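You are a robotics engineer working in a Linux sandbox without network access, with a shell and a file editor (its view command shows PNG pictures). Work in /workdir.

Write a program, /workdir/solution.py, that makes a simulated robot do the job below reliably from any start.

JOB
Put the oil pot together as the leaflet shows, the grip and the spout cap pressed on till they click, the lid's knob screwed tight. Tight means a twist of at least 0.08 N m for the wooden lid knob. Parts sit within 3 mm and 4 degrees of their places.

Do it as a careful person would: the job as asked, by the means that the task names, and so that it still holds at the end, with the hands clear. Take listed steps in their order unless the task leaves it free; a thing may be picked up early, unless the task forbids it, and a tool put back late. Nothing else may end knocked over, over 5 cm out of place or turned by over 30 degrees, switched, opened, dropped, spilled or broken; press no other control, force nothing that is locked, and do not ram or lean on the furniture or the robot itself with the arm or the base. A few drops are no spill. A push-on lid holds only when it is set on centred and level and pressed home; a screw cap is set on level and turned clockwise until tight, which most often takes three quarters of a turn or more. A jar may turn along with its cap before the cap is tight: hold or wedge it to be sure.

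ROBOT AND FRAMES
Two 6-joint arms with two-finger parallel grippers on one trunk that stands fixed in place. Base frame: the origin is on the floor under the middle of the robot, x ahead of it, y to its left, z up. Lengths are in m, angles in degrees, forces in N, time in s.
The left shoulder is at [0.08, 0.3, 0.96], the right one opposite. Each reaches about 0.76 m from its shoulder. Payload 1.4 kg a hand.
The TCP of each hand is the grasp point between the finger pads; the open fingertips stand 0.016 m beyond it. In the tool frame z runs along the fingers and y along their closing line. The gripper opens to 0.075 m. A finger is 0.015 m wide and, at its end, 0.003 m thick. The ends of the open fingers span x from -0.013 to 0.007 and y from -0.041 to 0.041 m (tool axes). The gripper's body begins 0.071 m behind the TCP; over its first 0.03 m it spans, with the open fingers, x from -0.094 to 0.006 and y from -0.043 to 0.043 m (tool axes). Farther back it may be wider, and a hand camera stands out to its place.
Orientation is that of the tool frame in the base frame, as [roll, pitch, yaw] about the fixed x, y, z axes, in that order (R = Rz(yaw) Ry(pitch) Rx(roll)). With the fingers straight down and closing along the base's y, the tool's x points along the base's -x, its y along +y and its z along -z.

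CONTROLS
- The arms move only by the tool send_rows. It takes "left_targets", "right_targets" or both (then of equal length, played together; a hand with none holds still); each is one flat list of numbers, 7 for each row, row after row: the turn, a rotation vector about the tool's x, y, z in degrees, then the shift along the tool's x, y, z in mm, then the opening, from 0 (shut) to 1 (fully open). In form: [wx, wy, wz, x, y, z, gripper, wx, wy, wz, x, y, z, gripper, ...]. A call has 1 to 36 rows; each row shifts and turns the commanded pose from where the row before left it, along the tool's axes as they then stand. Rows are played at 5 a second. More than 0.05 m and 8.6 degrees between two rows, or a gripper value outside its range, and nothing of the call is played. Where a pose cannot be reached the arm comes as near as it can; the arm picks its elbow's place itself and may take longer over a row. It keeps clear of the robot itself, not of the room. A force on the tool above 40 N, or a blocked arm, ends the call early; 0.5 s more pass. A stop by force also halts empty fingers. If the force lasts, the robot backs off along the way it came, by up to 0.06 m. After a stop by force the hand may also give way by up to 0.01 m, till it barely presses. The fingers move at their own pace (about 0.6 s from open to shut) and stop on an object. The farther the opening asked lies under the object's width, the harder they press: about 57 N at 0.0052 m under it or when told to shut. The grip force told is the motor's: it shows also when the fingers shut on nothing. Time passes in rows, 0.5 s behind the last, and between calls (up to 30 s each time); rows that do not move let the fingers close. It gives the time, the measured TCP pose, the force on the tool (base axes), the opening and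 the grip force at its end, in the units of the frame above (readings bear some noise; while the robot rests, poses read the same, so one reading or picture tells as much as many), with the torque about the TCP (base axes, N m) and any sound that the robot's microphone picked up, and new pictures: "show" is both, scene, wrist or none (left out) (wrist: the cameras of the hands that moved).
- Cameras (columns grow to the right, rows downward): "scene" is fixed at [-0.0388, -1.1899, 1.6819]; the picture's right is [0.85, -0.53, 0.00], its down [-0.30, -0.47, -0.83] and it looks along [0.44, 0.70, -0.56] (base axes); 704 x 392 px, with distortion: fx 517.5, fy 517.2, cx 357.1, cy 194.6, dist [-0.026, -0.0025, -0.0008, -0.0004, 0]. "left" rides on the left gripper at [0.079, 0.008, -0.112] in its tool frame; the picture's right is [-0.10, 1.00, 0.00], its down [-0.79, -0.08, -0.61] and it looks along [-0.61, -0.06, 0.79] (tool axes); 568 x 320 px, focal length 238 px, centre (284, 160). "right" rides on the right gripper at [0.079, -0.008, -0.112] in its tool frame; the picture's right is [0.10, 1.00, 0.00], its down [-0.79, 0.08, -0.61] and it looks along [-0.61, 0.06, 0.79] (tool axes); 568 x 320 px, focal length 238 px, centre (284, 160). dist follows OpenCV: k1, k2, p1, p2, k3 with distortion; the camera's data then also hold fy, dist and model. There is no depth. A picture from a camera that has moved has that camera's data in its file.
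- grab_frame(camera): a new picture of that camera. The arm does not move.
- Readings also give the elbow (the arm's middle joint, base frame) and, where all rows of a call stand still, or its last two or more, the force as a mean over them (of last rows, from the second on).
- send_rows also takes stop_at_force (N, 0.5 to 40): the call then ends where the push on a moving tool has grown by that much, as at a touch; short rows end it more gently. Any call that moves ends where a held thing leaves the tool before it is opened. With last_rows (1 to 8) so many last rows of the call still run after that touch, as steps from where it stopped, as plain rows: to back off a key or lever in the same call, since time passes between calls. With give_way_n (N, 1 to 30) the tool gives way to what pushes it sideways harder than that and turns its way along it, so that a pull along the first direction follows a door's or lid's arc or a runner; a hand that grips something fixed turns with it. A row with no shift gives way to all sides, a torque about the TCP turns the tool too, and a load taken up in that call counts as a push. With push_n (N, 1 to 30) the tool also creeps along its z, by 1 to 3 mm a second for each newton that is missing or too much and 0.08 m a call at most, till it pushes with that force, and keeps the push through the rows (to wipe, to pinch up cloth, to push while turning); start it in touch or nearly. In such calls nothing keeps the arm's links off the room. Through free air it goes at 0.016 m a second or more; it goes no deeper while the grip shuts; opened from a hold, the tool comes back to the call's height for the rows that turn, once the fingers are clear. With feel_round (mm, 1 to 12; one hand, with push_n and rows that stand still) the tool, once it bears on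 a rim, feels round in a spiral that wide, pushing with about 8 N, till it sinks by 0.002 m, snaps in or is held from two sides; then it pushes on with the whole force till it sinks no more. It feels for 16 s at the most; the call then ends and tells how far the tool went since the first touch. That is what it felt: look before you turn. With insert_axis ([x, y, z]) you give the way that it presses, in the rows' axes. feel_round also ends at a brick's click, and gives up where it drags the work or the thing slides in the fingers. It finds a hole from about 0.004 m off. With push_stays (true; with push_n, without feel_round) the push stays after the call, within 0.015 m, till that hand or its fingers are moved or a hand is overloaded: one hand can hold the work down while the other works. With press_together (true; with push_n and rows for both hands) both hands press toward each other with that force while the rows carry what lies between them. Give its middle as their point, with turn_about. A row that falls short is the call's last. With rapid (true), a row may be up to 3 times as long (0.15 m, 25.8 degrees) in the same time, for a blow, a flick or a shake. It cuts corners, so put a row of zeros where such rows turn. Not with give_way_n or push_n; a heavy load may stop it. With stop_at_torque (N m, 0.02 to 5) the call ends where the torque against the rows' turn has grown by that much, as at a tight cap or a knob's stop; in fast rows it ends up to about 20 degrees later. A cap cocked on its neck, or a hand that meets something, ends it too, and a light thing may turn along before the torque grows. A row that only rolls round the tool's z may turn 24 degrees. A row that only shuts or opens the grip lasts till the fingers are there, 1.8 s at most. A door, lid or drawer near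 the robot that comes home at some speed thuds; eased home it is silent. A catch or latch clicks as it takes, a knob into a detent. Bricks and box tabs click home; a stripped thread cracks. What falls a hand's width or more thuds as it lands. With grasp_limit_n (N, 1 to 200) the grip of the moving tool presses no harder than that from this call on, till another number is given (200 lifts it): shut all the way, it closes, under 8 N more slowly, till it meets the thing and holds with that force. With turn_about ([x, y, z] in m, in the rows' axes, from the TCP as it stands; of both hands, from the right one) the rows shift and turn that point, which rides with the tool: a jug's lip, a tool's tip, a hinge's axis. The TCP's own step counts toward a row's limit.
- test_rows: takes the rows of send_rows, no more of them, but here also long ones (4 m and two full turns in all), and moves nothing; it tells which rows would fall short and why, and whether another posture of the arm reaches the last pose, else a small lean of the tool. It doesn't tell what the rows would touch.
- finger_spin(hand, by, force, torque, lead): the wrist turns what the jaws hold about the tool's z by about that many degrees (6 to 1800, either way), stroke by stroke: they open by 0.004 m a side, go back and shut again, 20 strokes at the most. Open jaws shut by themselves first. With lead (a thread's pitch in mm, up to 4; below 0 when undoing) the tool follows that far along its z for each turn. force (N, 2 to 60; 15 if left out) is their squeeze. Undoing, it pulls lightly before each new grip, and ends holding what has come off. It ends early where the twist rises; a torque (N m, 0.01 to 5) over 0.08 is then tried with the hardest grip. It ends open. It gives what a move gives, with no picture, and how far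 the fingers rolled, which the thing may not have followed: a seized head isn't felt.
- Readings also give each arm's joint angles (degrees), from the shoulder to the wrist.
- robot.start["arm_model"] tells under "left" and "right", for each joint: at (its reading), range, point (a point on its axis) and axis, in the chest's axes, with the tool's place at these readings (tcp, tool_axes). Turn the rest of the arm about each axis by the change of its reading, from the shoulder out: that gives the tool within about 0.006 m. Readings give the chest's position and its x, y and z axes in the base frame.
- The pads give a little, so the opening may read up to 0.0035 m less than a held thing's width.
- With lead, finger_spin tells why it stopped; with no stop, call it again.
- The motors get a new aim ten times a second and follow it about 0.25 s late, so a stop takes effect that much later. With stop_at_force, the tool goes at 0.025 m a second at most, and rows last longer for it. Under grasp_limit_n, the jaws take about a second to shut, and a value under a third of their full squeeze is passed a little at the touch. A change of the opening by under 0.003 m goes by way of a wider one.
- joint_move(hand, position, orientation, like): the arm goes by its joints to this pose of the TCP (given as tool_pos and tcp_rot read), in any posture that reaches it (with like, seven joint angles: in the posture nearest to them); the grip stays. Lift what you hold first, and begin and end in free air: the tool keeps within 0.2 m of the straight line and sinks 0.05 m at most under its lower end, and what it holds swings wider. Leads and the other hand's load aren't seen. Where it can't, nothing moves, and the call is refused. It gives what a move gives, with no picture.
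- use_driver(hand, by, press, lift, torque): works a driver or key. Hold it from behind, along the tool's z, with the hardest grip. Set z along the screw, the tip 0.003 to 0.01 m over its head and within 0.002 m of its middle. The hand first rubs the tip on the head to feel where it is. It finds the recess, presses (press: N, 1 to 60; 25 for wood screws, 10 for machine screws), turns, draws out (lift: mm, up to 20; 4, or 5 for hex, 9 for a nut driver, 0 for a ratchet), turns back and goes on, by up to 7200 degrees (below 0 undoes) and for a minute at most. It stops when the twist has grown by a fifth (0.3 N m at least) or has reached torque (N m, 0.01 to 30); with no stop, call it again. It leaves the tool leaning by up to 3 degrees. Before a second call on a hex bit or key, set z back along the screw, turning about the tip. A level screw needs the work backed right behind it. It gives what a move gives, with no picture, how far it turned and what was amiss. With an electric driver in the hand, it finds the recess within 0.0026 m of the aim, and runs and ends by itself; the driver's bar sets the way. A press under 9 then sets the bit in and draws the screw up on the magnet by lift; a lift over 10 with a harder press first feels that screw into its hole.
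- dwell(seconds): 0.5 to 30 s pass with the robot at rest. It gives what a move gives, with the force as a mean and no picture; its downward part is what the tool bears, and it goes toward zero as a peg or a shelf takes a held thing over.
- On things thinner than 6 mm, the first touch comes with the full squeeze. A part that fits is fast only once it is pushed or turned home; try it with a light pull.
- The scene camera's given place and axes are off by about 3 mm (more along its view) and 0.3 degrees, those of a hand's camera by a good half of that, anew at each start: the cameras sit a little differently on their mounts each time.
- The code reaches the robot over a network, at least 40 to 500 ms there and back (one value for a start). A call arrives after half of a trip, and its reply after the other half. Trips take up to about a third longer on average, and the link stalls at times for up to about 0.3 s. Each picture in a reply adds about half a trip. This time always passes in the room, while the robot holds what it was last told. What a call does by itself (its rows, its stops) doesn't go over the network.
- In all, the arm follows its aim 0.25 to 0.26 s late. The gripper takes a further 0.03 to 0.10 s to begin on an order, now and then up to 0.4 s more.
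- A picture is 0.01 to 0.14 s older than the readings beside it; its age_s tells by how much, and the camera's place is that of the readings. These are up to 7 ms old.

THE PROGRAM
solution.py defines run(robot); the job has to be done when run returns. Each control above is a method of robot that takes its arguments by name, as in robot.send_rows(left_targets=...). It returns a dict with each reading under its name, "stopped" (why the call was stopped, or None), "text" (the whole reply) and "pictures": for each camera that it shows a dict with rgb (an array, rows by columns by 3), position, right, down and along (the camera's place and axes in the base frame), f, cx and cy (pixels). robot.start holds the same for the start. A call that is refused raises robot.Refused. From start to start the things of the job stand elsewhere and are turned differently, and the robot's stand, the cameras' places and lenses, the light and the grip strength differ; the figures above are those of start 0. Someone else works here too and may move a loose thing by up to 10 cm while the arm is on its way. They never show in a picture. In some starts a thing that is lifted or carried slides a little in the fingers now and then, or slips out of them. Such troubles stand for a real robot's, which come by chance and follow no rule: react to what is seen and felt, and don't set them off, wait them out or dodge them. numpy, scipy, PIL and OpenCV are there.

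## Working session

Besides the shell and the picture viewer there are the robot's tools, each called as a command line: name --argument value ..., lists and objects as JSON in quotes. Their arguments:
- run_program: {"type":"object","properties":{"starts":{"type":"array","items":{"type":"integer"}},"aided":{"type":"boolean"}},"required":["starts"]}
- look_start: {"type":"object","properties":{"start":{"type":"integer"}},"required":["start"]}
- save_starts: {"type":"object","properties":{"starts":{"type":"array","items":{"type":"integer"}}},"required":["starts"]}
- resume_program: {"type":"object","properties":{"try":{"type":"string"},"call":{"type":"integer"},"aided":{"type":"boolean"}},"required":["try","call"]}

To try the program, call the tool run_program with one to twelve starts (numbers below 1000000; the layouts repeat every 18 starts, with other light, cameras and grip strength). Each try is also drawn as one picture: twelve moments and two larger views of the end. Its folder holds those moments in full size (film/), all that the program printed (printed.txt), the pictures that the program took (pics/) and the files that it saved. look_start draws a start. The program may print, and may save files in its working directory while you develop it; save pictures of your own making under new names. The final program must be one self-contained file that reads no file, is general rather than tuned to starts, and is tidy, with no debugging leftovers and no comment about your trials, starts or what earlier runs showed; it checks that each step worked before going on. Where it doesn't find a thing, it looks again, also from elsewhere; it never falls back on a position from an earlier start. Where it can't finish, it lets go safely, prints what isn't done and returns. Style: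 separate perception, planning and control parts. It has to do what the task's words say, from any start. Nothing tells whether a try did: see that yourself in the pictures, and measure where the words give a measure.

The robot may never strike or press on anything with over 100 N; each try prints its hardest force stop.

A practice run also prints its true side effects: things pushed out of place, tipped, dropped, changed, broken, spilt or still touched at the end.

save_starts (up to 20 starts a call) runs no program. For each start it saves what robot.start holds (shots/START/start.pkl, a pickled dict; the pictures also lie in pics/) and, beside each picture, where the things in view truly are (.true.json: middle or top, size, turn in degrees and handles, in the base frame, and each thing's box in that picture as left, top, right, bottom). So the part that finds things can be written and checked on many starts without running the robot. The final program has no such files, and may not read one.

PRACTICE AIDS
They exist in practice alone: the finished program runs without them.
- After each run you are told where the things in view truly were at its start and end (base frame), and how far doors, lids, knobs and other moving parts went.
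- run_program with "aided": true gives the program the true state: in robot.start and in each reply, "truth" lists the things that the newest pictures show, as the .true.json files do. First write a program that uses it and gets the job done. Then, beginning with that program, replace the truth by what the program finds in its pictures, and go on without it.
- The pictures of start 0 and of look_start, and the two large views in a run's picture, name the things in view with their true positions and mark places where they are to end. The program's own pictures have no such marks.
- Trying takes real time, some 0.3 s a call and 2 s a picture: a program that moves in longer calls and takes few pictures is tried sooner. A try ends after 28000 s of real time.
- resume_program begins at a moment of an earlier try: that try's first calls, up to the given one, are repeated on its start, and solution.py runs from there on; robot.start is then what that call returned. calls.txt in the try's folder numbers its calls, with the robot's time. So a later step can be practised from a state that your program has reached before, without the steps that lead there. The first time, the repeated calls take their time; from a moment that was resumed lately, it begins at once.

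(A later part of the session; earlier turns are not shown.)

```bash
cd /workdir && wc -l src/* && cat src/a_geometry.py src/b_shapes.py
```

```text
   292 src/a_geometry.py
    95 src/b_shapes.py
   259 src/c_vision.py
   176 src/d_filter.py
   386 src/e_scene.py
   355 src/f_planning.py
   184 src/g_arm.py
   143 src/h_lookout.py
   311 src/i_job.py
  2201 total
"""Assemble the strainer oil pot in the leaflet's order.

Geometry:   rigid transforms, the arms' kinematics and the shapes of the parts.
Perception: fits the shapes to picture edges; one filter holds the parts' poses and the arms' errors.
Planning:   chooses hands, grasps and paths that are in reach and clear of things.
Control:    moves the hands, and carries out and checks the steps of the job.
"""
import contextlib
import copy
import functools
import itertools
import re
from collections import namedtuple

import cv2
import numpy as np
from scipy.ndimage import gaussian_filter1d, maximum_filter1d
from scipy.spatial import ConvexHull, cKDTree
from scipy.spatial.transform import Rotation

# ======================================================================================
# Geometry
# ======================================================================================

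MM = 0.001
DEG = np.pi / 180
UP = np.array([0.0, 0.0, 1.0])
HANDS = ("left", "right")
FULL_OPENING = 0.075
BOARD_TOP = 0.788
COUNTER_TOP = 0.780

# What the job allows and asks.
ALLOWED_SHIFT = 3 * MM
ALLOWED_TURN = 4 * DEG
TIGHT_TWIST = 0.08


def skew(v):
    return np.array([[0.0, -v[2], v[1]], [v[2], 0.0, -v[0]], [-v[1], v[0], 0.0]])


def rotation(vector):
    return cv2.Rodrigues(np.asarray(vector, float))[0]


def rotation_vector(matrix):
    return Rotation.from_matrix(matrix).as_rotvec()


def frame(position=(0.0, 0.0, 0.0), axes=np.eye(3)):
    pose = np.eye(4)
    pose[:3, :3], pose[:3, 3] = axes, position
    return pose


def upright(position, yaw=0.0):
    return frame(position, rotation(UP * yaw))


def inverse(pose):
    return frame(-pose[:3, :3].T @ pose[:3, 3], pose[:3, :3].T)


def apply(pose, points):
    return np.asarray(points) @ pose[:3, :3].T + pose[:3, 3]


def step_to_pose(step):
    return frame(step[:3], rotation(step[3:]))


def pose_to_step(pose):
    return np.r_[pose[:3, 3], rotation_vector(pose[:3, :3])]


def adjoint(pose):
    """Carries a small shift and turn from the pose's own axes to those of its parent."""
    axes = pose[:3, :3]
    return np.block([[axes, skew(pose[:3, 3]) @ axes], [np.zeros((3, 3)), axes]])


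def shifted(pose, shift):
    return frame(pose[:3, 3] + shift, pose[:3, :3])


def raised(pose, height):
    return shifted(pose, UP * height)


def turned(pose, centre, angle):
    """The pose turned about the upright axis through the centre."""
    return upright(centre, angle) @ shifted(pose, -centre)


def yaw_of(pose):
    return np.arctan2(pose[1, 0] - pose[0, 1], pose[0, 0] + pose[1, 1])


def tilt_of(pose):
    return np.arccos(np.clip(pose[2, 2], -1, 1))


def wrapped(angle):
    return (angle + np.pi) % (2 * np.pi) - np.pi


def length(vectors):
    return np.linalg.norm(vectors, axis=-1)


def other_hand(hand):
    return HANDS[1 - HANDS.index(hand)]


class Chain:
    """Forward and inverse kinematics of one arm, from the model that the robot gives."""

    JOINTS = [0, 1, 3, 4, 5, 6]

    def __init__(self, start, hand):
        model = start["arm_model"][hand]
        chest = frame(start["chest position"], np.transpose(start["chest axes"]))
        self.home = np.radians(model["at"])[self.JOINTS]
        self.limits = np.radians(model["range"])[self.JOINTS]
        self.limits[2, 0] = 24 * DEG  # the elbow stays short of straight
        self.points = apply(chest, model["point"])[self.JOINTS]
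        axes = np.array(model["axis"])[self.JOINTS] @ chest[:3, :3].T
        self.axes = axes / length(axes)[:, None]
        self.tool = step_to_pose(pose_to_step(chest @ frame(model["tcp"], np.transpose(model["tool_axes"]))))
        self.base = self.points[0]
        wrist = self.points[5] + self.axes[5] * (self.axes[5] @ (self.points[4] - self.points[5]))
        self.wrist = apply(inverse(self.tool), wrist)
        self.links = length(np.diff([*self.points[1:4], wrist], axis=0))
        self.signs = np.sign(self.angles(self.forward(self.home + 0.05)[0]) - self.angles(self.tool))
        self.zero = self.home - self.signs * self.angles(self.tool)

    def forward(self, joints):
        """The tool's pose, and each joint's twist and place in the base frame."""
        turn, shift = np.eye(3), np.zeros(3)
        points, axes = np.empty((6, 3)), np.empty((6, 3))
        for i in range(6):
            points[i], axes[i] = turn @ self.points[i] + shift, turn @ self.axes[i]
            turn = turn @ rotation(self.axes[i] * (joints[i] - self.home[i]))
            shift = points[i] - turn @ self.points[i]
        return frame(shift, turn) @ self.tool, np.vstack([np.cross(points, axes).T, axes.T]), points

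    def bearing(self, point):
        return np.arctan2(point[1] - self.base[1], point[0] - self.base[0])

    def solve(self, pose):
        """Joint angles that give this pose; out of reach, those of the arm stretched toward it."""
        return self.zero + self.signs * self.angles(pose)

    def angles(self, pose):
        upper, fore, last = self.links
        wrist, shoulder = apply(pose, self.wrist) - self.base, self.points[1] - self.base
        bearing = np.arctan2(wrist[1], wrist[0])
        out, side, up = rotation(-UP * bearing) @ pose[:3, :3]
        pitch = np.arctan2(-up[2], out[2])
        hinge = -np.sin(pitch) * out - np.cos(pitch) * up
        ahead = length(wrist[:2]) - length(shoulder[:2]) - last * np.cos(pitch)
        above = wrist[2] - shoulder[2] + last * np.sin(pitch)
        bend = np.arccos(np.clip((ahead ** 2 + above ** 2 - upper ** 2 - fore ** 2) / (2 * upper * fore), -1, 1))
        stoop = np.arctan2(ahead, above) - np.arctan2(fore * np.sin(bend), upper + fore * np.cos(bend))
        return np.array([bearing, stoop, bend, pitch - stoop - bend, np.arcsin(np.clip(side[2], -1, 1)),
                         np.arctan2(hinge[1], hinge[0])])

    def room(self, joints):
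        """How far the joints are from their nearest limit."""
        return min((joints - self.limits[:, 0]).min(), (self.limits[:, 1] - joints).min())


BOARD, RED, WOOD, CREAM, STEEL, BLACK, HOLE, ROOM = range(8)


class Shape:
    """A part as turned profiles about upright axes, level plates and a thin red ring, given in mm.

    The part's origin is the middle of its foot. A profile is (x of its axis, corners); it runs
    outward along the bottom and back along the top, each corner being (radius, height, material
    of the face that ends there). A plate is (x from, x to, y from, y to, height).
    A ring is (radius, height, width).
    """

    def __init__(self, profiles, plates=(), ring=None):
        faces = [(x, a[0], a[1], b[0] - a[0], b[1] - a[1] or 0.05, b[2])
                 for x, corners in profiles for a, b in zip(corners, corners[1:])]
        self.x, self.r, self.z, self.dr, self.dz = np.array(faces)[:, :5].T * MM
        self.material = np.array(faces)[:, 5].astype(int)
        self.plates = np.reshape(plates, (-1, 5)) * MM
        self.ring = None if ring is None else np.array(ring) * MM
        self.radius = self.r.max()
        self.height = (self.z + self.dz).max()
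        self.extent = max((np.abs(self.x) + self.r).max(), np.abs(self.plates[:, :4]).max(initial=0) + MM)
        self.design = profiles, plates, ring
        self.body = Shape([item for item in profiles if item[0] == 0], ring=ring) if plates else self

    def carrying(self, riders):
        """The shape together with the round bodies of others, each given with the place (m) of its foot."""
        profiles, plates, ring = self.design
        more = [(round(foot[0] / MM, 1), [(r, z + foot[2] / MM, material) for r, z, material in rider.design[0][0][1]])
                for rider, foot in riders]
        return Shape(profiles + more, plates, ring)

    def distance(self, points):
        """How far the points are from the shape's skin."""
        out, up = np.hypot(points[:, :1] - self.x, points[:, 1:2]) - self.r, points[:, 2:] - self.z
        along = np.clip((out * self.dr + up * self.dz) / (self.dr ** 2 + self.dz ** 2), 0, 1)
        nearest = np.hypot(out - along * self.dr, up - along * self.dz).min(1)
        for x0, x1, y0, y1, z in self.plates:
            nearest = np.minimum(nearest, length(points - np.clip(points, [x0, y0, z], [x1, y1, z])))
        return nearest

    def skin(self, count=24):
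        """Points on the shape's rims and corners."""
        angle = np.linspace(0, 2 * np.pi, count, endpoint=False)[:, None]
        rims = np.stack([self.x + self.r * np.cos(angle), self.r * np.sin(angle), self.z + 0 * angle], -1)
        corners = [(x, y, plate[4]) for plate in self.plates for x in plate[:2] for y in plate[2:4]]
        return np.vstack([rims.reshape(-1, 3), np.reshape(corners, (-1, 3))])

    def cast(self, origin, rays):
        """How far along each ray it first meets the shape, and the material there."""
        depth, material = np.full(len(rays), np.inf), np.full(len(rays), BOARD)
        to_middle = UP * self.height / 2 - origin
        close = length(np.cross(rays, to_middle)) < length(rays) * np.hypot(self.extent, self.height / 2)
        if not close.any():
            return depth, material
        dx, dy, dz = rays[close].T[:, :, None]
        ox, oy, oz = origin[0] - self.x, origin[1], origin[2] - self.z
        slope = self.dr / self.dz
        radius = self.r + slope * oz
        a = dx * dx + dy * dy - (slope * dz) ** 2
        b = ox * dx + oy * dy - radius * slope * dz
        with np.errstate(invalid="ignore", divide="ignore"):
            root = np.sqrt(b * b - a * (ox * ox + oy * oy - radius * radius))
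            t = np.stack([(-b - root) / a, (-b + root) / a])
            along = (oz + t * dz) / self.dz
            t = np.where((t > 0) & (along >= 0) & (along <= 1), t, np.inf).min(0)
            flat = (self.plates[:, 4] - origin[2]) / dz
        px, py = origin[0] + flat * dx, origin[1] + flat * dy
        x0, x1, y0, y1 = self.plates[:, :4].T
        t = np.hstack([t, np.where((flat > 0) & (px > x0) & (px < x1) & (py > y0) & (py < y1), flat, np.inf)])
        depth[close] = t.min(1)
        material[close] = np.r_[self.material, [STEEL] * len(self.plates)][t.argmin(1)]
        return depth, np.where(np.isfinite(depth), material, BOARD)

    def outline(self, eye, spacing):
        """Points and tangents of all that may show as an edge from the eye, and which lie on the ring."""
        normal = np.stack([self.dz, -self.dr]) / np.hypot(self.dr, self.dz)
        pieces = []

        def circle(x, r, z):
            angle = np.linspace(0, 2 * np.pi, max(8, int(2 * np.pi * r / spacing)), endpoint=False)
            out = np.c_[np.cos(angle), np.sin(angle), 0 * angle]
            return r * out + [x, 0, z], out

        def line(a, b):
            count = int(round(length(b - a) / spacing))
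            share = (np.arange(count)[:, None] + 0.5) / max(count, 1)
            pieces.append((a + share * (b - a), np.tile((b - a) / length(b - a), (count, 1))))

        for i, (x, r, z) in enumerate(zip(self.x, self.r, self.z)):
            if r > 0 and (self.ring is None or length(self.ring[:2] - [r, z]) > self.ring[2]):
                points, out = circle(x, r, z)
                outward, upward = ((eye - points) * out).sum(1), eye[2] - z
                before, after = (normal[0, k] * outward + normal[1, k] * upward > 0 for k in (i - 1, i))
                marked = self.material[i] != self.material[i - 1] or normal[:, i] @ normal[:, i - 1] < 0.85
                keep = (before != after) | (before & marked)
                pieces.append((points[keep], np.cross(UP, out[keep])))
            if abs(normal[0, i]) > 0.05:
                cosine = (r - normal[1, i] * (eye[2] - z) / normal[0, i]) / np.hypot(eye[0] - x, eye[1])
                for side in (-1, 1) if abs(cosine) < 1 else ():
                    angle = np.arctan2(eye[1], eye[0] - x) + side * np.arccos(cosine)
                    out = np.array([np.cos(angle), np.sin(angle), 0])
                    line(r * out + [x, 0, z], (r + self.dr[i]) * out + [x, 0, z + self.dz[i]])
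        for x0, x1, y0, y1, z in self.plates:
            corners = np.array([[x0, y0, z], [x1, y0, z], [x1, y1, z], [x0, y1, z]])
            for k in range(4):
                line(corners[k - 1], corners[k])
        plain = sum(len(piece[0]) for piece in pieces)
        if self.ring is not None:
            points, out = circle(0, *self.ring[:2])
            pieces.append((points, np.cross(UP, out)))
        points, tangents = (np.vstack(column) for column in zip(*pieces))
        return points, tangents, np.arange(len(points)) >= plain


def profile(material, *corners, x=0):
    return x, [(corner + (material,))[:3] for corner in corners]


def bore(radius, depth):
    return (0, depth), (radius, depth, HOLE), (radius, 0, HOLE)


SHAPES = {
    "pot": Shape([profile(CREAM, (0, 0), (55, 0), (57.9, 3), (57.9, 99), (56, 99), (56, 3), (0, 3)),
                  profile(STEEL, (0, 0), (4.6, 0), (4.6, 17), (12, 17), (12, 21.6), (4.8, 21.6), (4.8, 60.4),
                          (0, 60.4), x=97),
                  profile(CREAM, (0, 60), (7.6, 60), (7.6, 78.3), (11, 78.3), (11, 82.3), (7, 82.3), (7, 91.5),
                          (5.6, 93.3), (4.4, 93.3), (0, 93.3, BLACK), x=-84.2)],
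                 plates=[(57, 88, -8, 8, 19.3)], ring=(57, 98.9, 3)),
    "cup": Shape([profile(RED, (0, 0), (30.4, 0), (30.4, 32), (51.4, 32), (52.6, 33.7), (52.6, 57.6), (59.6, 57.6),
                          (59.6, 58.6), (51.4, 58.6), (51.4, 78), (50.6, 78), (50.6, 32.6), (30, 32.4), (30, 1),
                          (0, 1))]),
    "cartridge": Shape([profile(CREAM, (0, 0), (25, 0), (27.9, 2), (27.9, 9), (27.9, 34.3, BLACK), (27.9, 40.5),
                                (0, 40.5))]),
    "strainer": Shape([profile(STEEL, (0, 0), (29.5, 0), (48.4, 23), (55.5, 23), (55.5, 23.7), (47.6, 23.7),
                               (30.9, 2.2), (0, 2.2))], plates=[(-11.2, 11.2, -82, -54, 23.7)]),
    "grip": Shape([profile(WOOD, *bore(5, 40), (13.9, 0), (13.9, 60.8), (9.1, 66), (0, 66))]),
    "knob": Shape([profile(WOOD, *bore(3, 10), (10.6, 0), (10.6, 12), (16.9, 13), (16.9, 22), (13, 26), (0, 26))]),
    "cap": Shape([profile(RED, *bore(7.5, 12), (10.9, 0), (10.9, 15.7), (9.1, 18), (0, 18))]),
    "lid": Shape([profile(CREAM, (0, 0), (43, 0), (43, 8.1), (55.4, 8.1), (11.7, 16.3), (11.7, 25.6, STEEL),
                          (2.8, 25.6, STEEL), (2.8, 35, STEEL), (0, 35, STEEL))], ring=(55.4, 8.1, 2)),
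}

# Where each part goes, in the leaflet's order: on which part, the place of its foot there, how far it slides in,
# and how proud it may seem to stand once it is set on.
Seat = namedtuple("Seat", "carrier foot depth proud")
SEATS = {name: Seat(carrier, np.array([x, 0, z]) * MM, depth * MM, proud * MM) for name, carrier, x, z, depth, proud in (
    ("grip", "pot", 97, 21.6, 39, 3), ("cap", "pot", -84.2, 82.3, 11, 3), ("cup", "pot", 0, 44, 56, 4),
    ("cartridge", "cup", 0, 4, 74, 6), ("strainer", "cup", 0, 55.6, 23, 3), ("lid", "strainer", 0, 18.8, 6, 3),
    ("knob", "lid", 0, 25.6, 9.4, 6))}
CLICKING = ("grip", "cap")
LOOSE = ("cup", "strainer", "lid")
HANDLES = {"pot": "grip", "strainer": "strainer", "lid": "knob"}  # what is pinched to shift a part where it sits


def foot_on_pot(name):
    return np.zeros(3) if name == "pot" else SEATS[name].foot + foot_on_pot(SEATS[name].carrier)


# Cuts through a finger from its tip back, in tool axes (mm): z, the far edge's x and the thickness.
FINGER_CUTS = np.array([(16, -6, 2.5), (-10, -30, 6), (-30, -53, 13.5), (-50, -92, 21), (-70, -94, 21)]) * MM
FINGER_EDGE = 6.5 * MM
TIP_CORNERS = np.array([(x, 0, FINGER_CUTS[0, 0]) for x in (FINGER_CUTS[0, 1], FINGER_EDGE)])
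PAD = np.array([-1, 0, 11]) * MM
PALM = np.array(list(itertools.product((-94, 4), (-44, 44), (-62, -100)))) * MM
MOTOR = np.array(list(itertools.product((-74, -14), (-30, 30), (-100, -200)))) * MM
CAMERA = np.array([79, 0, -112]) * MM


def hand_pieces(opening):
    """The hand as convex pieces of eight corners, the fingertips first."""
    fingers = [np.array([((cut[1], FINGER_EDGE)[near], side * (opening / 2 + outer * cut[2]), cut[0])
                         for near in (0, 1) for outer in (0, 1) for cut in FINGER_CUTS[i:i + 2]])
               for i in range(len(FINGER_CUTS) - 1) for side in (-1, 1)]
    return fingers + [PALM, MOTOR]


def cube(half):
    return np.array(list(itertools.product((-half, half), repeat=3)))


class Hull:
    """A dark body made of convex pieces, each given by its corners."""

    def __init__(self, pieces):
        planes = [np.unique(ConvexHull(piece).equations.round(6), axis=0) for piece in pieces]
        self.first = np.cumsum([0] + [len(some) for some in planes[:-1]])
        self.planes = np.vstack(planes) - [0, 0, 0, 1.5 * MM]

    def cast(self, origin, rays):
        """How far along each ray it first meets the body, and the material there."""
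        closing = rays @ self.planes[:, :3].T + 1e-12
        t = -(self.planes[:, :3] @ origin + self.planes[:, 3]) / closing
        enter = np.maximum.reduceat(np.where(closing < 0, t, -np.inf), self.first, axis=1)
        leave = np.minimum.reduceat(np.where(closing > 0, t, np.inf), self.first, axis=1)
        depth = np.where((enter > 0) & (enter < leave), enter, np.inf).min(1)
        return depth, np.where(np.isfinite(depth), BLACK, BOARD)


class Backdrop:
    """What shows behind all else: the board, given by its lowest and highest x and y, and the room."""

    DEPTH = 100.0

    def __init__(self, board):
        self.low, self.high = board[0] + 6 * MM, board[1] - 6 * MM

    def cast(self, origin, rays):
        spots = origin[:2] + rays[:, :2] * (BOARD_TOP - origin[2]) / np.minimum(rays[:, 2:], -1e-9)
        on_board = ((spots > self.low) & (spots < self.high)).all(1)
        return np.full(len(rays), self.DEPTH), np.where(on_board, BOARD, ROOM)
```

```bash
cd /workdir && cat src/c_vision.py
```

```text
# ======================================================================================
# Perception: pictures and edge fitting
# ======================================================================================

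# log(red / green) of each material; shadows hardly change it.
HUE = np.array([-0.32, 1.1, 0.42, 0.06, 0.02, 0.0, 0.0, 0.08])

Edges = namedtuple("Edges", "points pixels normals sides ring scale")
Fit = namedtuple("Fit", "pose information gradient share count sought")


def hue(colours):
    return np.log((colours[..., 0] + 6) / (colours[..., 1] + 6))


def lightness(colours):
    return np.log(colours.mean(-1) + 10)


class View:
    """One picture with its lens and the readings that go with it."""

    def __init__(self, camera, picture, readings):
        self.camera, self.readings = camera, readings
        self.rgb = np.asarray(picture["rgb"], np.float32)
        self.size = np.array(self.rgb.shape[1::-1])
        self.focal = np.array([picture["f"], picture.get("fy", picture["f"])])
        self.centre = np.array([picture["cx"], picture["cy"]]) - 0.5
        self.distortion = picture.get("dist")
        axes = np.column_stack([picture["right"], picture["down"], picture["along"]])
        self.told_pose = step_to_pose(pose_to_step(frame(picture["position"], axes)))

    def project(self, points):
        """Pixels of points given in the camera's axes."""
        xy = points[..., :2] / np.maximum(points[..., 2:], 0.005)
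        if self.distortion is not None:
            k1, k2, p1, p2, k3 = self.distortion
            xy = np.clip(xy, -1.8, 1.8)
            x, y, r2 = xy[..., 0], xy[..., 1], (xy ** 2).sum(-1)
            bounded = np.minimum(r2, 3.0)
            gain = 1 + bounded * (k1 + bounded * (k2 + bounded * k3))
            xy = np.stack([x * gain + 2 * p1 * x * y + p2 * (r2 + 2 * x * x),
                           y * gain + 2 * p2 * x * y + p1 * (r2 + 2 * y * y)], -1)
        return xy * self.focal + self.centre

    def rays(self, pixels):
        """Directions, in the camera's axes, of these pixels."""
        rays = np.c_[(pixels - self.centre) / self.focal, np.ones(len(pixels))]
        for _ in range(4):
            rays[:, :2] += (pixels - self.project(rays)) / self.focal
        return rays

    def lattice(self, spacing):
        """Pixels spread evenly over the picture, as rows by columns by 2."""
        return np.stack(np.meshgrid(*(np.arange(0, size, spacing) + (spacing - 1) / 2 for size in self.size)), -1)

    def shows(self, pixels):
        return ((pixels > 2) & (pixels < self.size - 3)).all(-1)

    def colours(self, pixels):
        """Colours at a two-dimensional array of pixels."""
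        return cv2.remap(self.rgb, pixels.astype(np.float32), None, cv2.INTER_LINEAR, borderMode=cv2.BORDER_REPLICATE)


def cast_all(placed, rays):
    """Depth and material of the nearest of the (shape, pose in the camera) along each ray."""
    hits = [shape.cast(inverse(pose)[:3, 3], rays @ pose[:3, :3]) for shape, pose in placed]
    depth, material = (np.array(column) for column in zip(*hits))
    return depth.min(0), material[depth.argmin(0), np.arange(len(rays))]


def visible_edges(view, shape, pose, others, beyond=0.0):
    """The edges that the shape shows at this pose in the camera, with the materials on their two sides."""
    pixel = max(pose[2, 3], 0.08) / view.focal[0]
    outline = shape.outline(inverse(pose)[:3, 3], 2.5 * pixel)
    points, tangents, ring = (column[length(outline[0][:, :2]) >= beyond] for column in outline)
    seen, tangents = apply(pose, points), tangents @ pose[:3, :3].T
    across = np.cross(tangents, seen)
    across /= length(across)[:, None]
    depth, material = cast_all([(shape, pose)] + others, np.vstack([seen - 1e-4 * across, seen + 1e-4 * across]))
    buried = ((1 - depth.reshape(2, -1)) * length(seen)).min(0)
    keep = (buried < np.where(ring, 3, 0.5) * MM) & (seen[:, 2] > 0.04)
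    pixels = view.project(seen)
    along = view.project(seen + 1e-4 * tangents) - pixels
    sideways = (view.project(seen + 1e-4 * across) - pixels) / 1e-4
    normals = along[:, ::-1] * [1, -1] / (length(along)[:, None] + 1e-12)
    scale = (normals * sideways).sum(1)
    edges = Edges(points, pixels, normals * np.sign(scale)[:, None], material.reshape(2, -1).T, ring, np.abs(scale))
    return select(edges, keep)


def select(edges, keep):
    return Edges(*(column[keep] for column in edges))


def expected_steps(edges):
    """Signs of the steps in hue and in lightness across each edge, 0 where they are not known."""
    change = HUE[edges.sides[:, 1]] - HUE[edges.sides[:, 0]]
    hole = edges.sides == HOLE
    darker = hole | (edges.sides == BLACK) & (edges.sides[:, ::-1] == CREAM)
    return np.sign(change) * (np.abs(change) > 0.2) * ~(edges.ring | hole.any(1)), 1.0 * darker[:, 0] - darker[:, 1]


def is_telling(edges):
    hue_sign, light_sign = expected_steps(edges)
    return (hue_sign != 0) | (light_sign != 0) | edges.ring


def edge_strength(edges, before, middle, after):
    """From 0 to 1, how well the colours across each edge (edges by trials by 3) match what it should show."""
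    hue_sign, light_sign = (sign[:, None] for sign in expected_steps(edges))
    hue_before, hue_after = hue(before), hue(after)
    light_step = lightness(after) - lightness(before)
    warm = HUE[edges.sides].max(1)[:, None]
    warm_seen = np.maximum(hue_before, hue_after)
    by_hue = np.clip(hue_sign * (hue_after - hue_before) / (0.14 + 0.22 * warm) - 0.3, 0, 1)
    by_hue *= np.where(warm > 0.2, warm_seen > 0.1 * warm, np.abs(warm_seen) < 0.28)
    by_light = np.clip(light_sign * light_step / 0.4 - 0.3, 0, 1)
    by_shade = np.clip(np.abs(light_step) / 0.25 - 0.25, 0, 0.7)
    redder = (hue(middle) - warm_seen) * (0.5 + middle[..., 1] / 150)  # glare makes the ring pale
    by_ring = np.clip(redder / 0.06 - 0.2, 0, 1) * (hue(middle) > -0.06)
    return np.where(edges.ring[:, None], by_ring, np.where(hue_sign, by_hue, np.where(light_sign, by_light, by_shade)))


def edge_candidates(view, shape, edges, reach):
    """Offsets (px) along each edge's normal at which the picture has such an edge, and their strengths."""
    pad = 10
    offsets = np.arange(-2 * reach - pad, 2 * reach + pad + 1) / 2
    across = edges.pixels[:, None] + offsets[:, None] * edges.normals[:, None]
    along = (edges.normals[:, ::-1] * [1, -1])[:, None]
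    colours = sum(view.colours(across + k * along) for k in (-1, 0, 1)) / 3
    slopes = gaussian_filter1d(colours, 1.3, axis=1, order=1)
    colours = gaussian_filter1d(colours, 0.7, axis=1)
    rows, columns = np.arange(len(across))[:, None], np.arange(pad - 1, len(offsets) - pad + 1)
    response = length(slopes)[:, columns]
    half = np.zeros((len(across), 1), int)
    if edges.ring.any():
        half[edges.ring, 0] = np.clip(np.round(edges.scale[edges.ring] * shape.ring[2]), 2, 5)
        redder = slopes[..., 0] - slopes[..., 1]
        both = np.sqrt(np.maximum(redder[rows, columns - half], 0) * np.maximum(-redder[rows, columns + half], 0))
        response = np.where(edges.ring[:, None], both, response)
    left, middle, right = response[:, :-2], response[:, 1:-1], response[:, 2:]
    peak = (middle > left) & (middle >= right)
    columns = columns[1:-1]
    strength = edge_strength(edges, colours[rows, columns - half - 3], colours[:, columns], colours[rows, columns + half + 3])
    return offsets[columns] + peak * 0.25 * (right - left) / np.maximum(2 * middle - left - right, 1e-6), strength * peak


def pose_jacobian(view, pose, edges):
    """How each edge moves along its normal (px) with a shift and turn of the part in its own axes."""
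    seen = apply(pose, edges.points)
    slope = np.stack([((view.project(seen + 1e-5 * axis) - edges.pixels) * edges.normals).sum(1)
                      for axis in pose[:3, :3].T], 1) / 1e-5
    return np.hstack([slope, np.cross(edges.points, slope)])


def best_shift(edges, telling, strength, reach):
    """Each edge's offset (px) under the shift of the whole outline that meets most candidates."""
    grid = np.array(list(itertools.product(np.arange(-reach, reach + 1), repeat=2)))
    grid = grid[length(grid) <= reach]
    blurred = gaussian_filter1d(maximum_filter1d(strength[telling], 5, axis=1), 1.5, axis=1)
    index = np.round(2 * (edges.normals[telling] @ grid.T + reach)).astype(int)
    score = np.take_along_axis(blurred, index, 1).sum(0) * (1 - 0.15 * length(grid) / reach)
    return edges.normals @ grid[score.argmax()]


def fit_shape(view, shape, guess, covariance, others, reach, sure=False):
    """Fits the shape's pose in the camera to the picture, starting within reach (px) of the guess.

    Where the part is sure to be there, mere changes of shade will do if it shows few edges of colour.
    """
    prior = np.zeros((7, 7))
    prior[:6, :6], prior[6, 6] = np.linalg.inv(covariance), 1 / 0.2 ** 2  # the last is the outline's bleed, px
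    pose = guess
    for stage, widths in enumerate(((3.0, 2.5, 2.0, 1.5), (1.5, 1.1, 0.8), (0.8, 0.7, 0.7))):
        edges = visible_edges(view, shape, pose, others)
        edges = select(edges, view.shows(edges.pixels))
        telling = is_telling(edges)
        telling |= sure and telling.sum() < 0.2 * len(telling)
        if telling.sum() < 8:
            return None
        offsets, strength = edge_candidates(view, shape, edges, reach + 3 if stage == 0 else 5)
        jacobian = np.c_[pose_jacobian(view, pose, edges), expected_steps(edges)[0]]
        to_guess = np.r_[pose_to_step(inverse(pose) @ guess), 0]
        expected = best_shift(edges, telling, strength[:, 6:-6], reach) if stage == 0 else np.zeros(len(telling))
        trust = np.where(edges.ring, 2.0, np.where(telling, 1.0, 0.5 * (stage > 0))) / 0.7 ** 2
        for width in widths:
            liking = strength * np.exp(-0.5 * ((offsets - expected[:, None]) / width) ** 2)
            found = offsets[np.arange(len(offsets)), liking.argmax(1)]
            weighted = jacobian.T * liking.max(1) * trust / max(1.0, width ** 2)
            information, gradient = weighted @ jacobian, weighted @ found
            step = np.linalg.solve(information + prior, gradient + prior @ to_guess)
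            expected = jacobian @ step
        pose = pose @ step_to_pose(step[:6])
    met = telling & (liking.max(1) > 0.25)
    gradient = gradient - information[:, :6] @ step[:6]
    bleed = information[:6, 6] / (information[6, 6] + prior[6, 6])
    return Fit(pose, information[:6, :6] - np.outer(bleed, information[6, :6]), gradient[:6] - bleed * gradient[6],
               met.sum() / telling.sum(), met.sum(), telling.sum())


def face_spots(shape, pose, others):
    """Points (camera's axes) spread over what the shape shows of itself, and their materials."""
    skin = apply(pose, shape.skin(12))
    flat = skin[:, :2] / np.maximum(skin[:, 2:], 0.02)
    shares = np.array(list(itertools.product(np.linspace(0.16, 0.84, 6), repeat=2)))
    rays = np.c_[flat.min(0) + shares * np.ptp(flat, axis=0), np.ones(len(shares))]
    depth, material = cast_all([(shape, pose)], rays)
    keep = depth < (cast_all(others, rays)[0] if others else np.inf)
    return rays[keep] * depth[keep, None], material[keep]


def looks_like(materials, colours):
    """Whether the colours (spots by trials by 3) may be those of the spots' materials."""
    red, yellow = hue(colours), np.log((colours[..., 1] + 6) / (colours[..., 2] + 6))
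    grey, bright = np.abs(red - 0.05) < 0.22, colours.mean(-1)
    pink = (red > 0.13) & (yellow < 0.3 * red) & (bright > 100)
    tests = np.stack([red < -0.17, (red > 0.4) & (red > 1.3 * yellow) | pink,
                      (red > 0.16) & (red < 0.8) & (yellow > 0.6 * red),
                      grey & (bright > 45), grey & (yellow < 0.28), grey & (bright < 85), red > -0.17])
    return tests[materials, np.arange(len(materials))]


def colour_share(view, shape, pose, others):
    """The share of the shape's face that has its colours, and the share that is in sight."""
    spots, materials = face_spots(shape, pose, others)
    pixels = view.project(spots)
    shown = view.shows(pixels)
    if not shown.any():
        return 0.0, 0.0
    matches = looks_like(materials, view.colours(pixels[:, None]))[shown]
    return matches.mean(), shown.sum() / len(face_spots(shape, pose, [])[0])


def score_shifts(view, shape, pose, shifts, is_free):
    """How well the picture shows the shape at each of many small shifts (camera's axes) of its pose."""
    scores = np.zeros(len(shifts))
    spots, materials = face_spots(shape, pose, [])
    if len(spots) < 8:
        return scores
    pixels = view.project(spots[:, None] + shifts)
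    free = is_free(pixels)
    coloured = (looks_like(materials, view.colours(pixels)) & free).sum(0) / np.maximum(free.sum(0), 1)
    likely = (free.mean(0) > 0.55) & (coloured > 0.65)
    if not likely.any():
        return scores
    edges = visible_edges(view, shape, pose, [])
    telling = np.flatnonzero(is_telling(edges))
    if len(telling) < 8:
        return scores
    edges = select(edges, telling[::1 + len(telling) // 50])
    pixels = view.project(apply(pose, edges.points)[:, None] + shifts[likely])
    free, normals = is_free(pixels), edges.normals[:, None] * np.where(edges.ring, 1.3, 0.8)[:, None, None]
    before, after = view.colours(pixels - 3 * normals), view.colours(pixels + 3 * normals)
    strength = np.max([edge_strength(edges, before, view.colours(pixels + k * normals), after) for k in (-1, 0, 1)], 0)
    scores[likely] = coloured[likely] * (strength * free).sum(0) / (0.8 * free.sum(0) + 0.2 * len(free))
    return scores
```

```bash
cd /workdir && cat src/d_filter.py
```

```text
# ======================================================================================
# Perception: where the hands, the cameras and the parts truly are
# ======================================================================================

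Reading = namedtuple("Reading", "pose joints opening force slack")


def read_hand(reply, hand):
    axes = Rotation.from_euler("xyz", reply[hand + "_tcp_rot"], degrees=True).as_matrix()
    return Reading(frame(reply[hand + "_tool_pos"], axes), np.radians(reply[hand + "_joint angles"])[Chain.JOINTS],
                   reply[hand + "_gripper_width"], np.array(reply.get(hand + "_mean force", reply[hand + "_force"])),
                   np.zeros(6))


def spread(level, height, tilt, yaw):
    """Standard deviations of a pose, from mm and degrees."""
    return np.array([level * MM, level * MM, height * MM, tilt * DEG, tilt * DEG, yaw * DEG])


class Estimate:
    """A Kalman filter over the arms' joint errors, the cameras' mounts and the poses of the parts.

    A part's pose is kept relative to its carrier: the room (None), a hand or another part.
    """

    PLAY = np.array([0.06, 0.05, 0.07, 0.09, 0.09, 0.09]) * DEG
    BACKLASH = np.array([0.07, 0.0, 0.0, 0.0, 0.025, 0.025]) * DEG

    def __init__(self, chains):
        self.chains = chains
        blocks = {"scene": spread(3, 6, 0.35, 0.35)}
        for hand in HANDS:
            blocks[hand, "foot"] = spread(4.5, 3, 0.35, 0.2)
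            blocks[hand, "offset"] = np.array([0.4, 0.5, 0.7, 2.5, 2.0, 3.0]) * DEG
            blocks[hand, "sag"] = np.full(3, 0.8 * DEG)
            blocks[hand, "play"] = self.PLAY
            blocks[hand] = spread(2, 2.5, 0.25, 0.25)
        blocks.update({name: spread(1, 1, 1, 1) for name in SHAPES})
        ends = np.cumsum([len(block) for block in blocks.values()])
        self.at = {key: slice(end - len(block), end) for (key, block), end in zip(blocks.items(), ends)}
        self.mean = np.zeros(ends[-1])
        root = np.diag(np.concatenate(list(blocks.values())))
        for hand in HANDS:
            foot, wrist = self.at[hand, "foot"].start, self.at[hand, "offset"].start + 3
            root[foot, wrist] = 0.22 * root[wrist, wrist]  # the readings err more in angle than in place
            self.mean[foot + 4] = -0.9 * DEG
            self.mean[self.at[hand, "sag"]] = np.array([1.5, 0.4, 1.3]) * DEG
        self.covariance = root @ root.T
        self.readings, self.local, self.carrier = {}, {}, {}

    def note(self, reply):
        """Takes up new readings; the play of the joints is forgotten as they move."""
        readings = {hand: read_hand(reply, hand) for hand in HANDS}
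        for hand, before in self.readings.items():
            moved = readings[hand].joints - before.joints
            readings[hand].slack[:] = np.clip(before.slack - moved, -self.BACKLASH, self.BACKLASH)
            kept = np.exp(-0.02 - np.abs(moved).max() / (8 * DEG))
            self.fade((hand, "play"), kept, self.PLAY * np.sqrt(1 - kept ** 2))
        self.readings = readings

    def fade(self, key, kept, deviation):
        at = self.at[key]
        self.mean[at] *= kept
        self.covariance[at] *= np.reshape(kept, (-1, 1))
        self.covariance[:, at] *= kept
        self.covariance[at, at] += np.diag(deviation ** 2) if deviation.ndim == 1 else deviation @ deviation.T

    def place(self, name, carrier, local, deviation):
        """Starts the part's pose afresh."""
        self.carrier[name], self.local[name] = carrier, local
        self.fade(name, 0.0, deviation)

    def loosen(self, name, deviation):
        self.fade(name, 1.0, deviation)

    def relax(self, name, local, kept, deviation):
        """Keeps only these shares of how the part's pose differs from the given one."""
        self.local[name] = local @ step_to_pose(pose_to_step(inverse(local) @ self.local[name]) * kept)
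        self.fade(name, kept, deviation)

    def turn(self, name, angle):
        """Turns the part about its own axis."""
        spin = upright((0, 0, 0), angle)
        self.local[name] = self.local[name] @ spin
        change = np.eye(len(self.mean))
        change[self.at[name], self.at[name]] = adjoint(inverse(spin))
        self.covariance = change @ self.covariance @ change.T

    def forget(self, name):
        self.local.pop(name, None)
        self.carrier.pop(name, None)

    def correction(self, hand, joints, slack=0.0):
        """What turns the hand's read pose into the true one, and its twists by the filter's state."""
        chain = self.chains[hand]
        offset, play, sag = (self.at[hand, key] for key in ("offset", "play", "sag"))
        read, by_joint, _ = chain.forward(joints)
        levers = (skew(read[:3, 3]) @ by_joint[3:] - by_joint[:3])[2, 1:4]
        errors = self.mean[offset] + self.mean[play] + slack
        errors[1:4] += self.mean[sag] * levers
        true, by_joint, _ = chain.forward(joints + errors)
        foot, twists = self.adjusted((hand, "foot"), frame(chain.base), np.zeros((6, len(self.mean))))
        twists[:, offset] = twists[:, play] = by_joint
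        twists[:, sag] = by_joint[:, 1:4] * levers
        return foot @ frame(-chain.base) @ true @ inverse(read), twists

    def joints_for(self, hand, pose):
        """About the joint angles that are read when the hand truly has this pose."""
        chain = self.chains[hand]
        foot = frame(chain.base) @ step_to_pose(self.mean[self.at[hand, "foot"]]) @ frame(-chain.base)
        joints = chain.solve(inverse(foot) @ pose) - self.mean[self.at[hand, "offset"]]
        reach = length((pose[:3, 3] - chain.base)[:2])
        joints[1:3] += self.mean[self.at[hand, "sag"]][:2] * [-reach, -0.7 * reach]
        return joints

    def aim_for(self, hand, pose):
        """The pose that is read when the hand truly has this one."""
        return inverse(self.correction(hand, self.joints_for(hand, pose))[0]) @ pose

    def locate(self, name, readings=None):
        """Pose of a hand or part (None: the room) in the base frame, and its twists by the state."""
        if name is None:
            return np.eye(4), np.zeros((6, len(self.mean)))
        if name in HANDS:
            reading = (readings or self.readings)[name]
            change, twists = self.correction(name, reading.joints, reading.slack)
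            return change @ reading.pose, twists
        pose, twists = self.locate(self.carrier[name], readings)
        return self.adjusted(name, pose @ self.local[name], twists)

    def locate_camera(self, view):
        if view.camera not in HANDS:
            return self.adjusted(view.camera, view.told_pose, self.locate(None)[1])
        pose, twists = self.locate(view.camera, view.readings)
        return self.adjusted(view.camera, pose @ inverse(view.readings[view.camera].pose) @ view.told_pose, twists)

    def adjusted(self, key, pose, twists):
        pose = pose @ step_to_pose(self.mean[self.at[key]])
        twists[:, self.at[key]] = adjoint(pose)
        return pose, twists

    @staticmethod
    def relative(viewer, thing):
        return inverse(viewer[0]) @ thing[0], adjoint(inverse(thing[0])) @ (thing[1] - viewer[1])

    def in_view(self, view, name):
        return self.relative(self.locate_camera(view), self.locate(name, view.readings))

    def pose(self, name):
        return self.locate(name)[0]

    def fuse(self, view, name, fit, gate):
        """Takes up a fit, unless it is more surprising (chi square) than the gate. Tells whether it did."""
        floor = np.diag(spread(1, 1, 0, 0) * length(fit.pose[:3, 3]) * 0.8 + spread(0, 0, 0.15, 0.1)) ** 2
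        damping = np.linalg.inv(np.eye(6) + fit.information @ floor)
        information, gradient = damping @ fit.information, damping @ fit.gradient
        before = self.mean
        for _ in range(3):
            pose, twists = self.in_view(view, name)
            residual = gradient - information @ (pose_to_step(inverse(fit.pose) @ pose) + twists @ (before - self.mean))
            shared = self.covariance @ twists.T
            gain = np.linalg.inv(np.eye(6) + information @ twists @ shared)
            pull = gain @ residual
            self.mean = before + shared @ pull
        self.surprise = pull @ twists @ shared @ pull
        if self.surprise > gate:
            self.mean = before
            return False
        self.covariance = self.covariance - shared @ gain @ information @ shared.T
        self.covariance = (self.covariance + self.covariance.T) / 2
        for part in self.local:
            self.local[part] = self.local[part] @ step_to_pose(self.mean[self.at[part]])
            self.mean[self.at[part]] = 0
        return True
```

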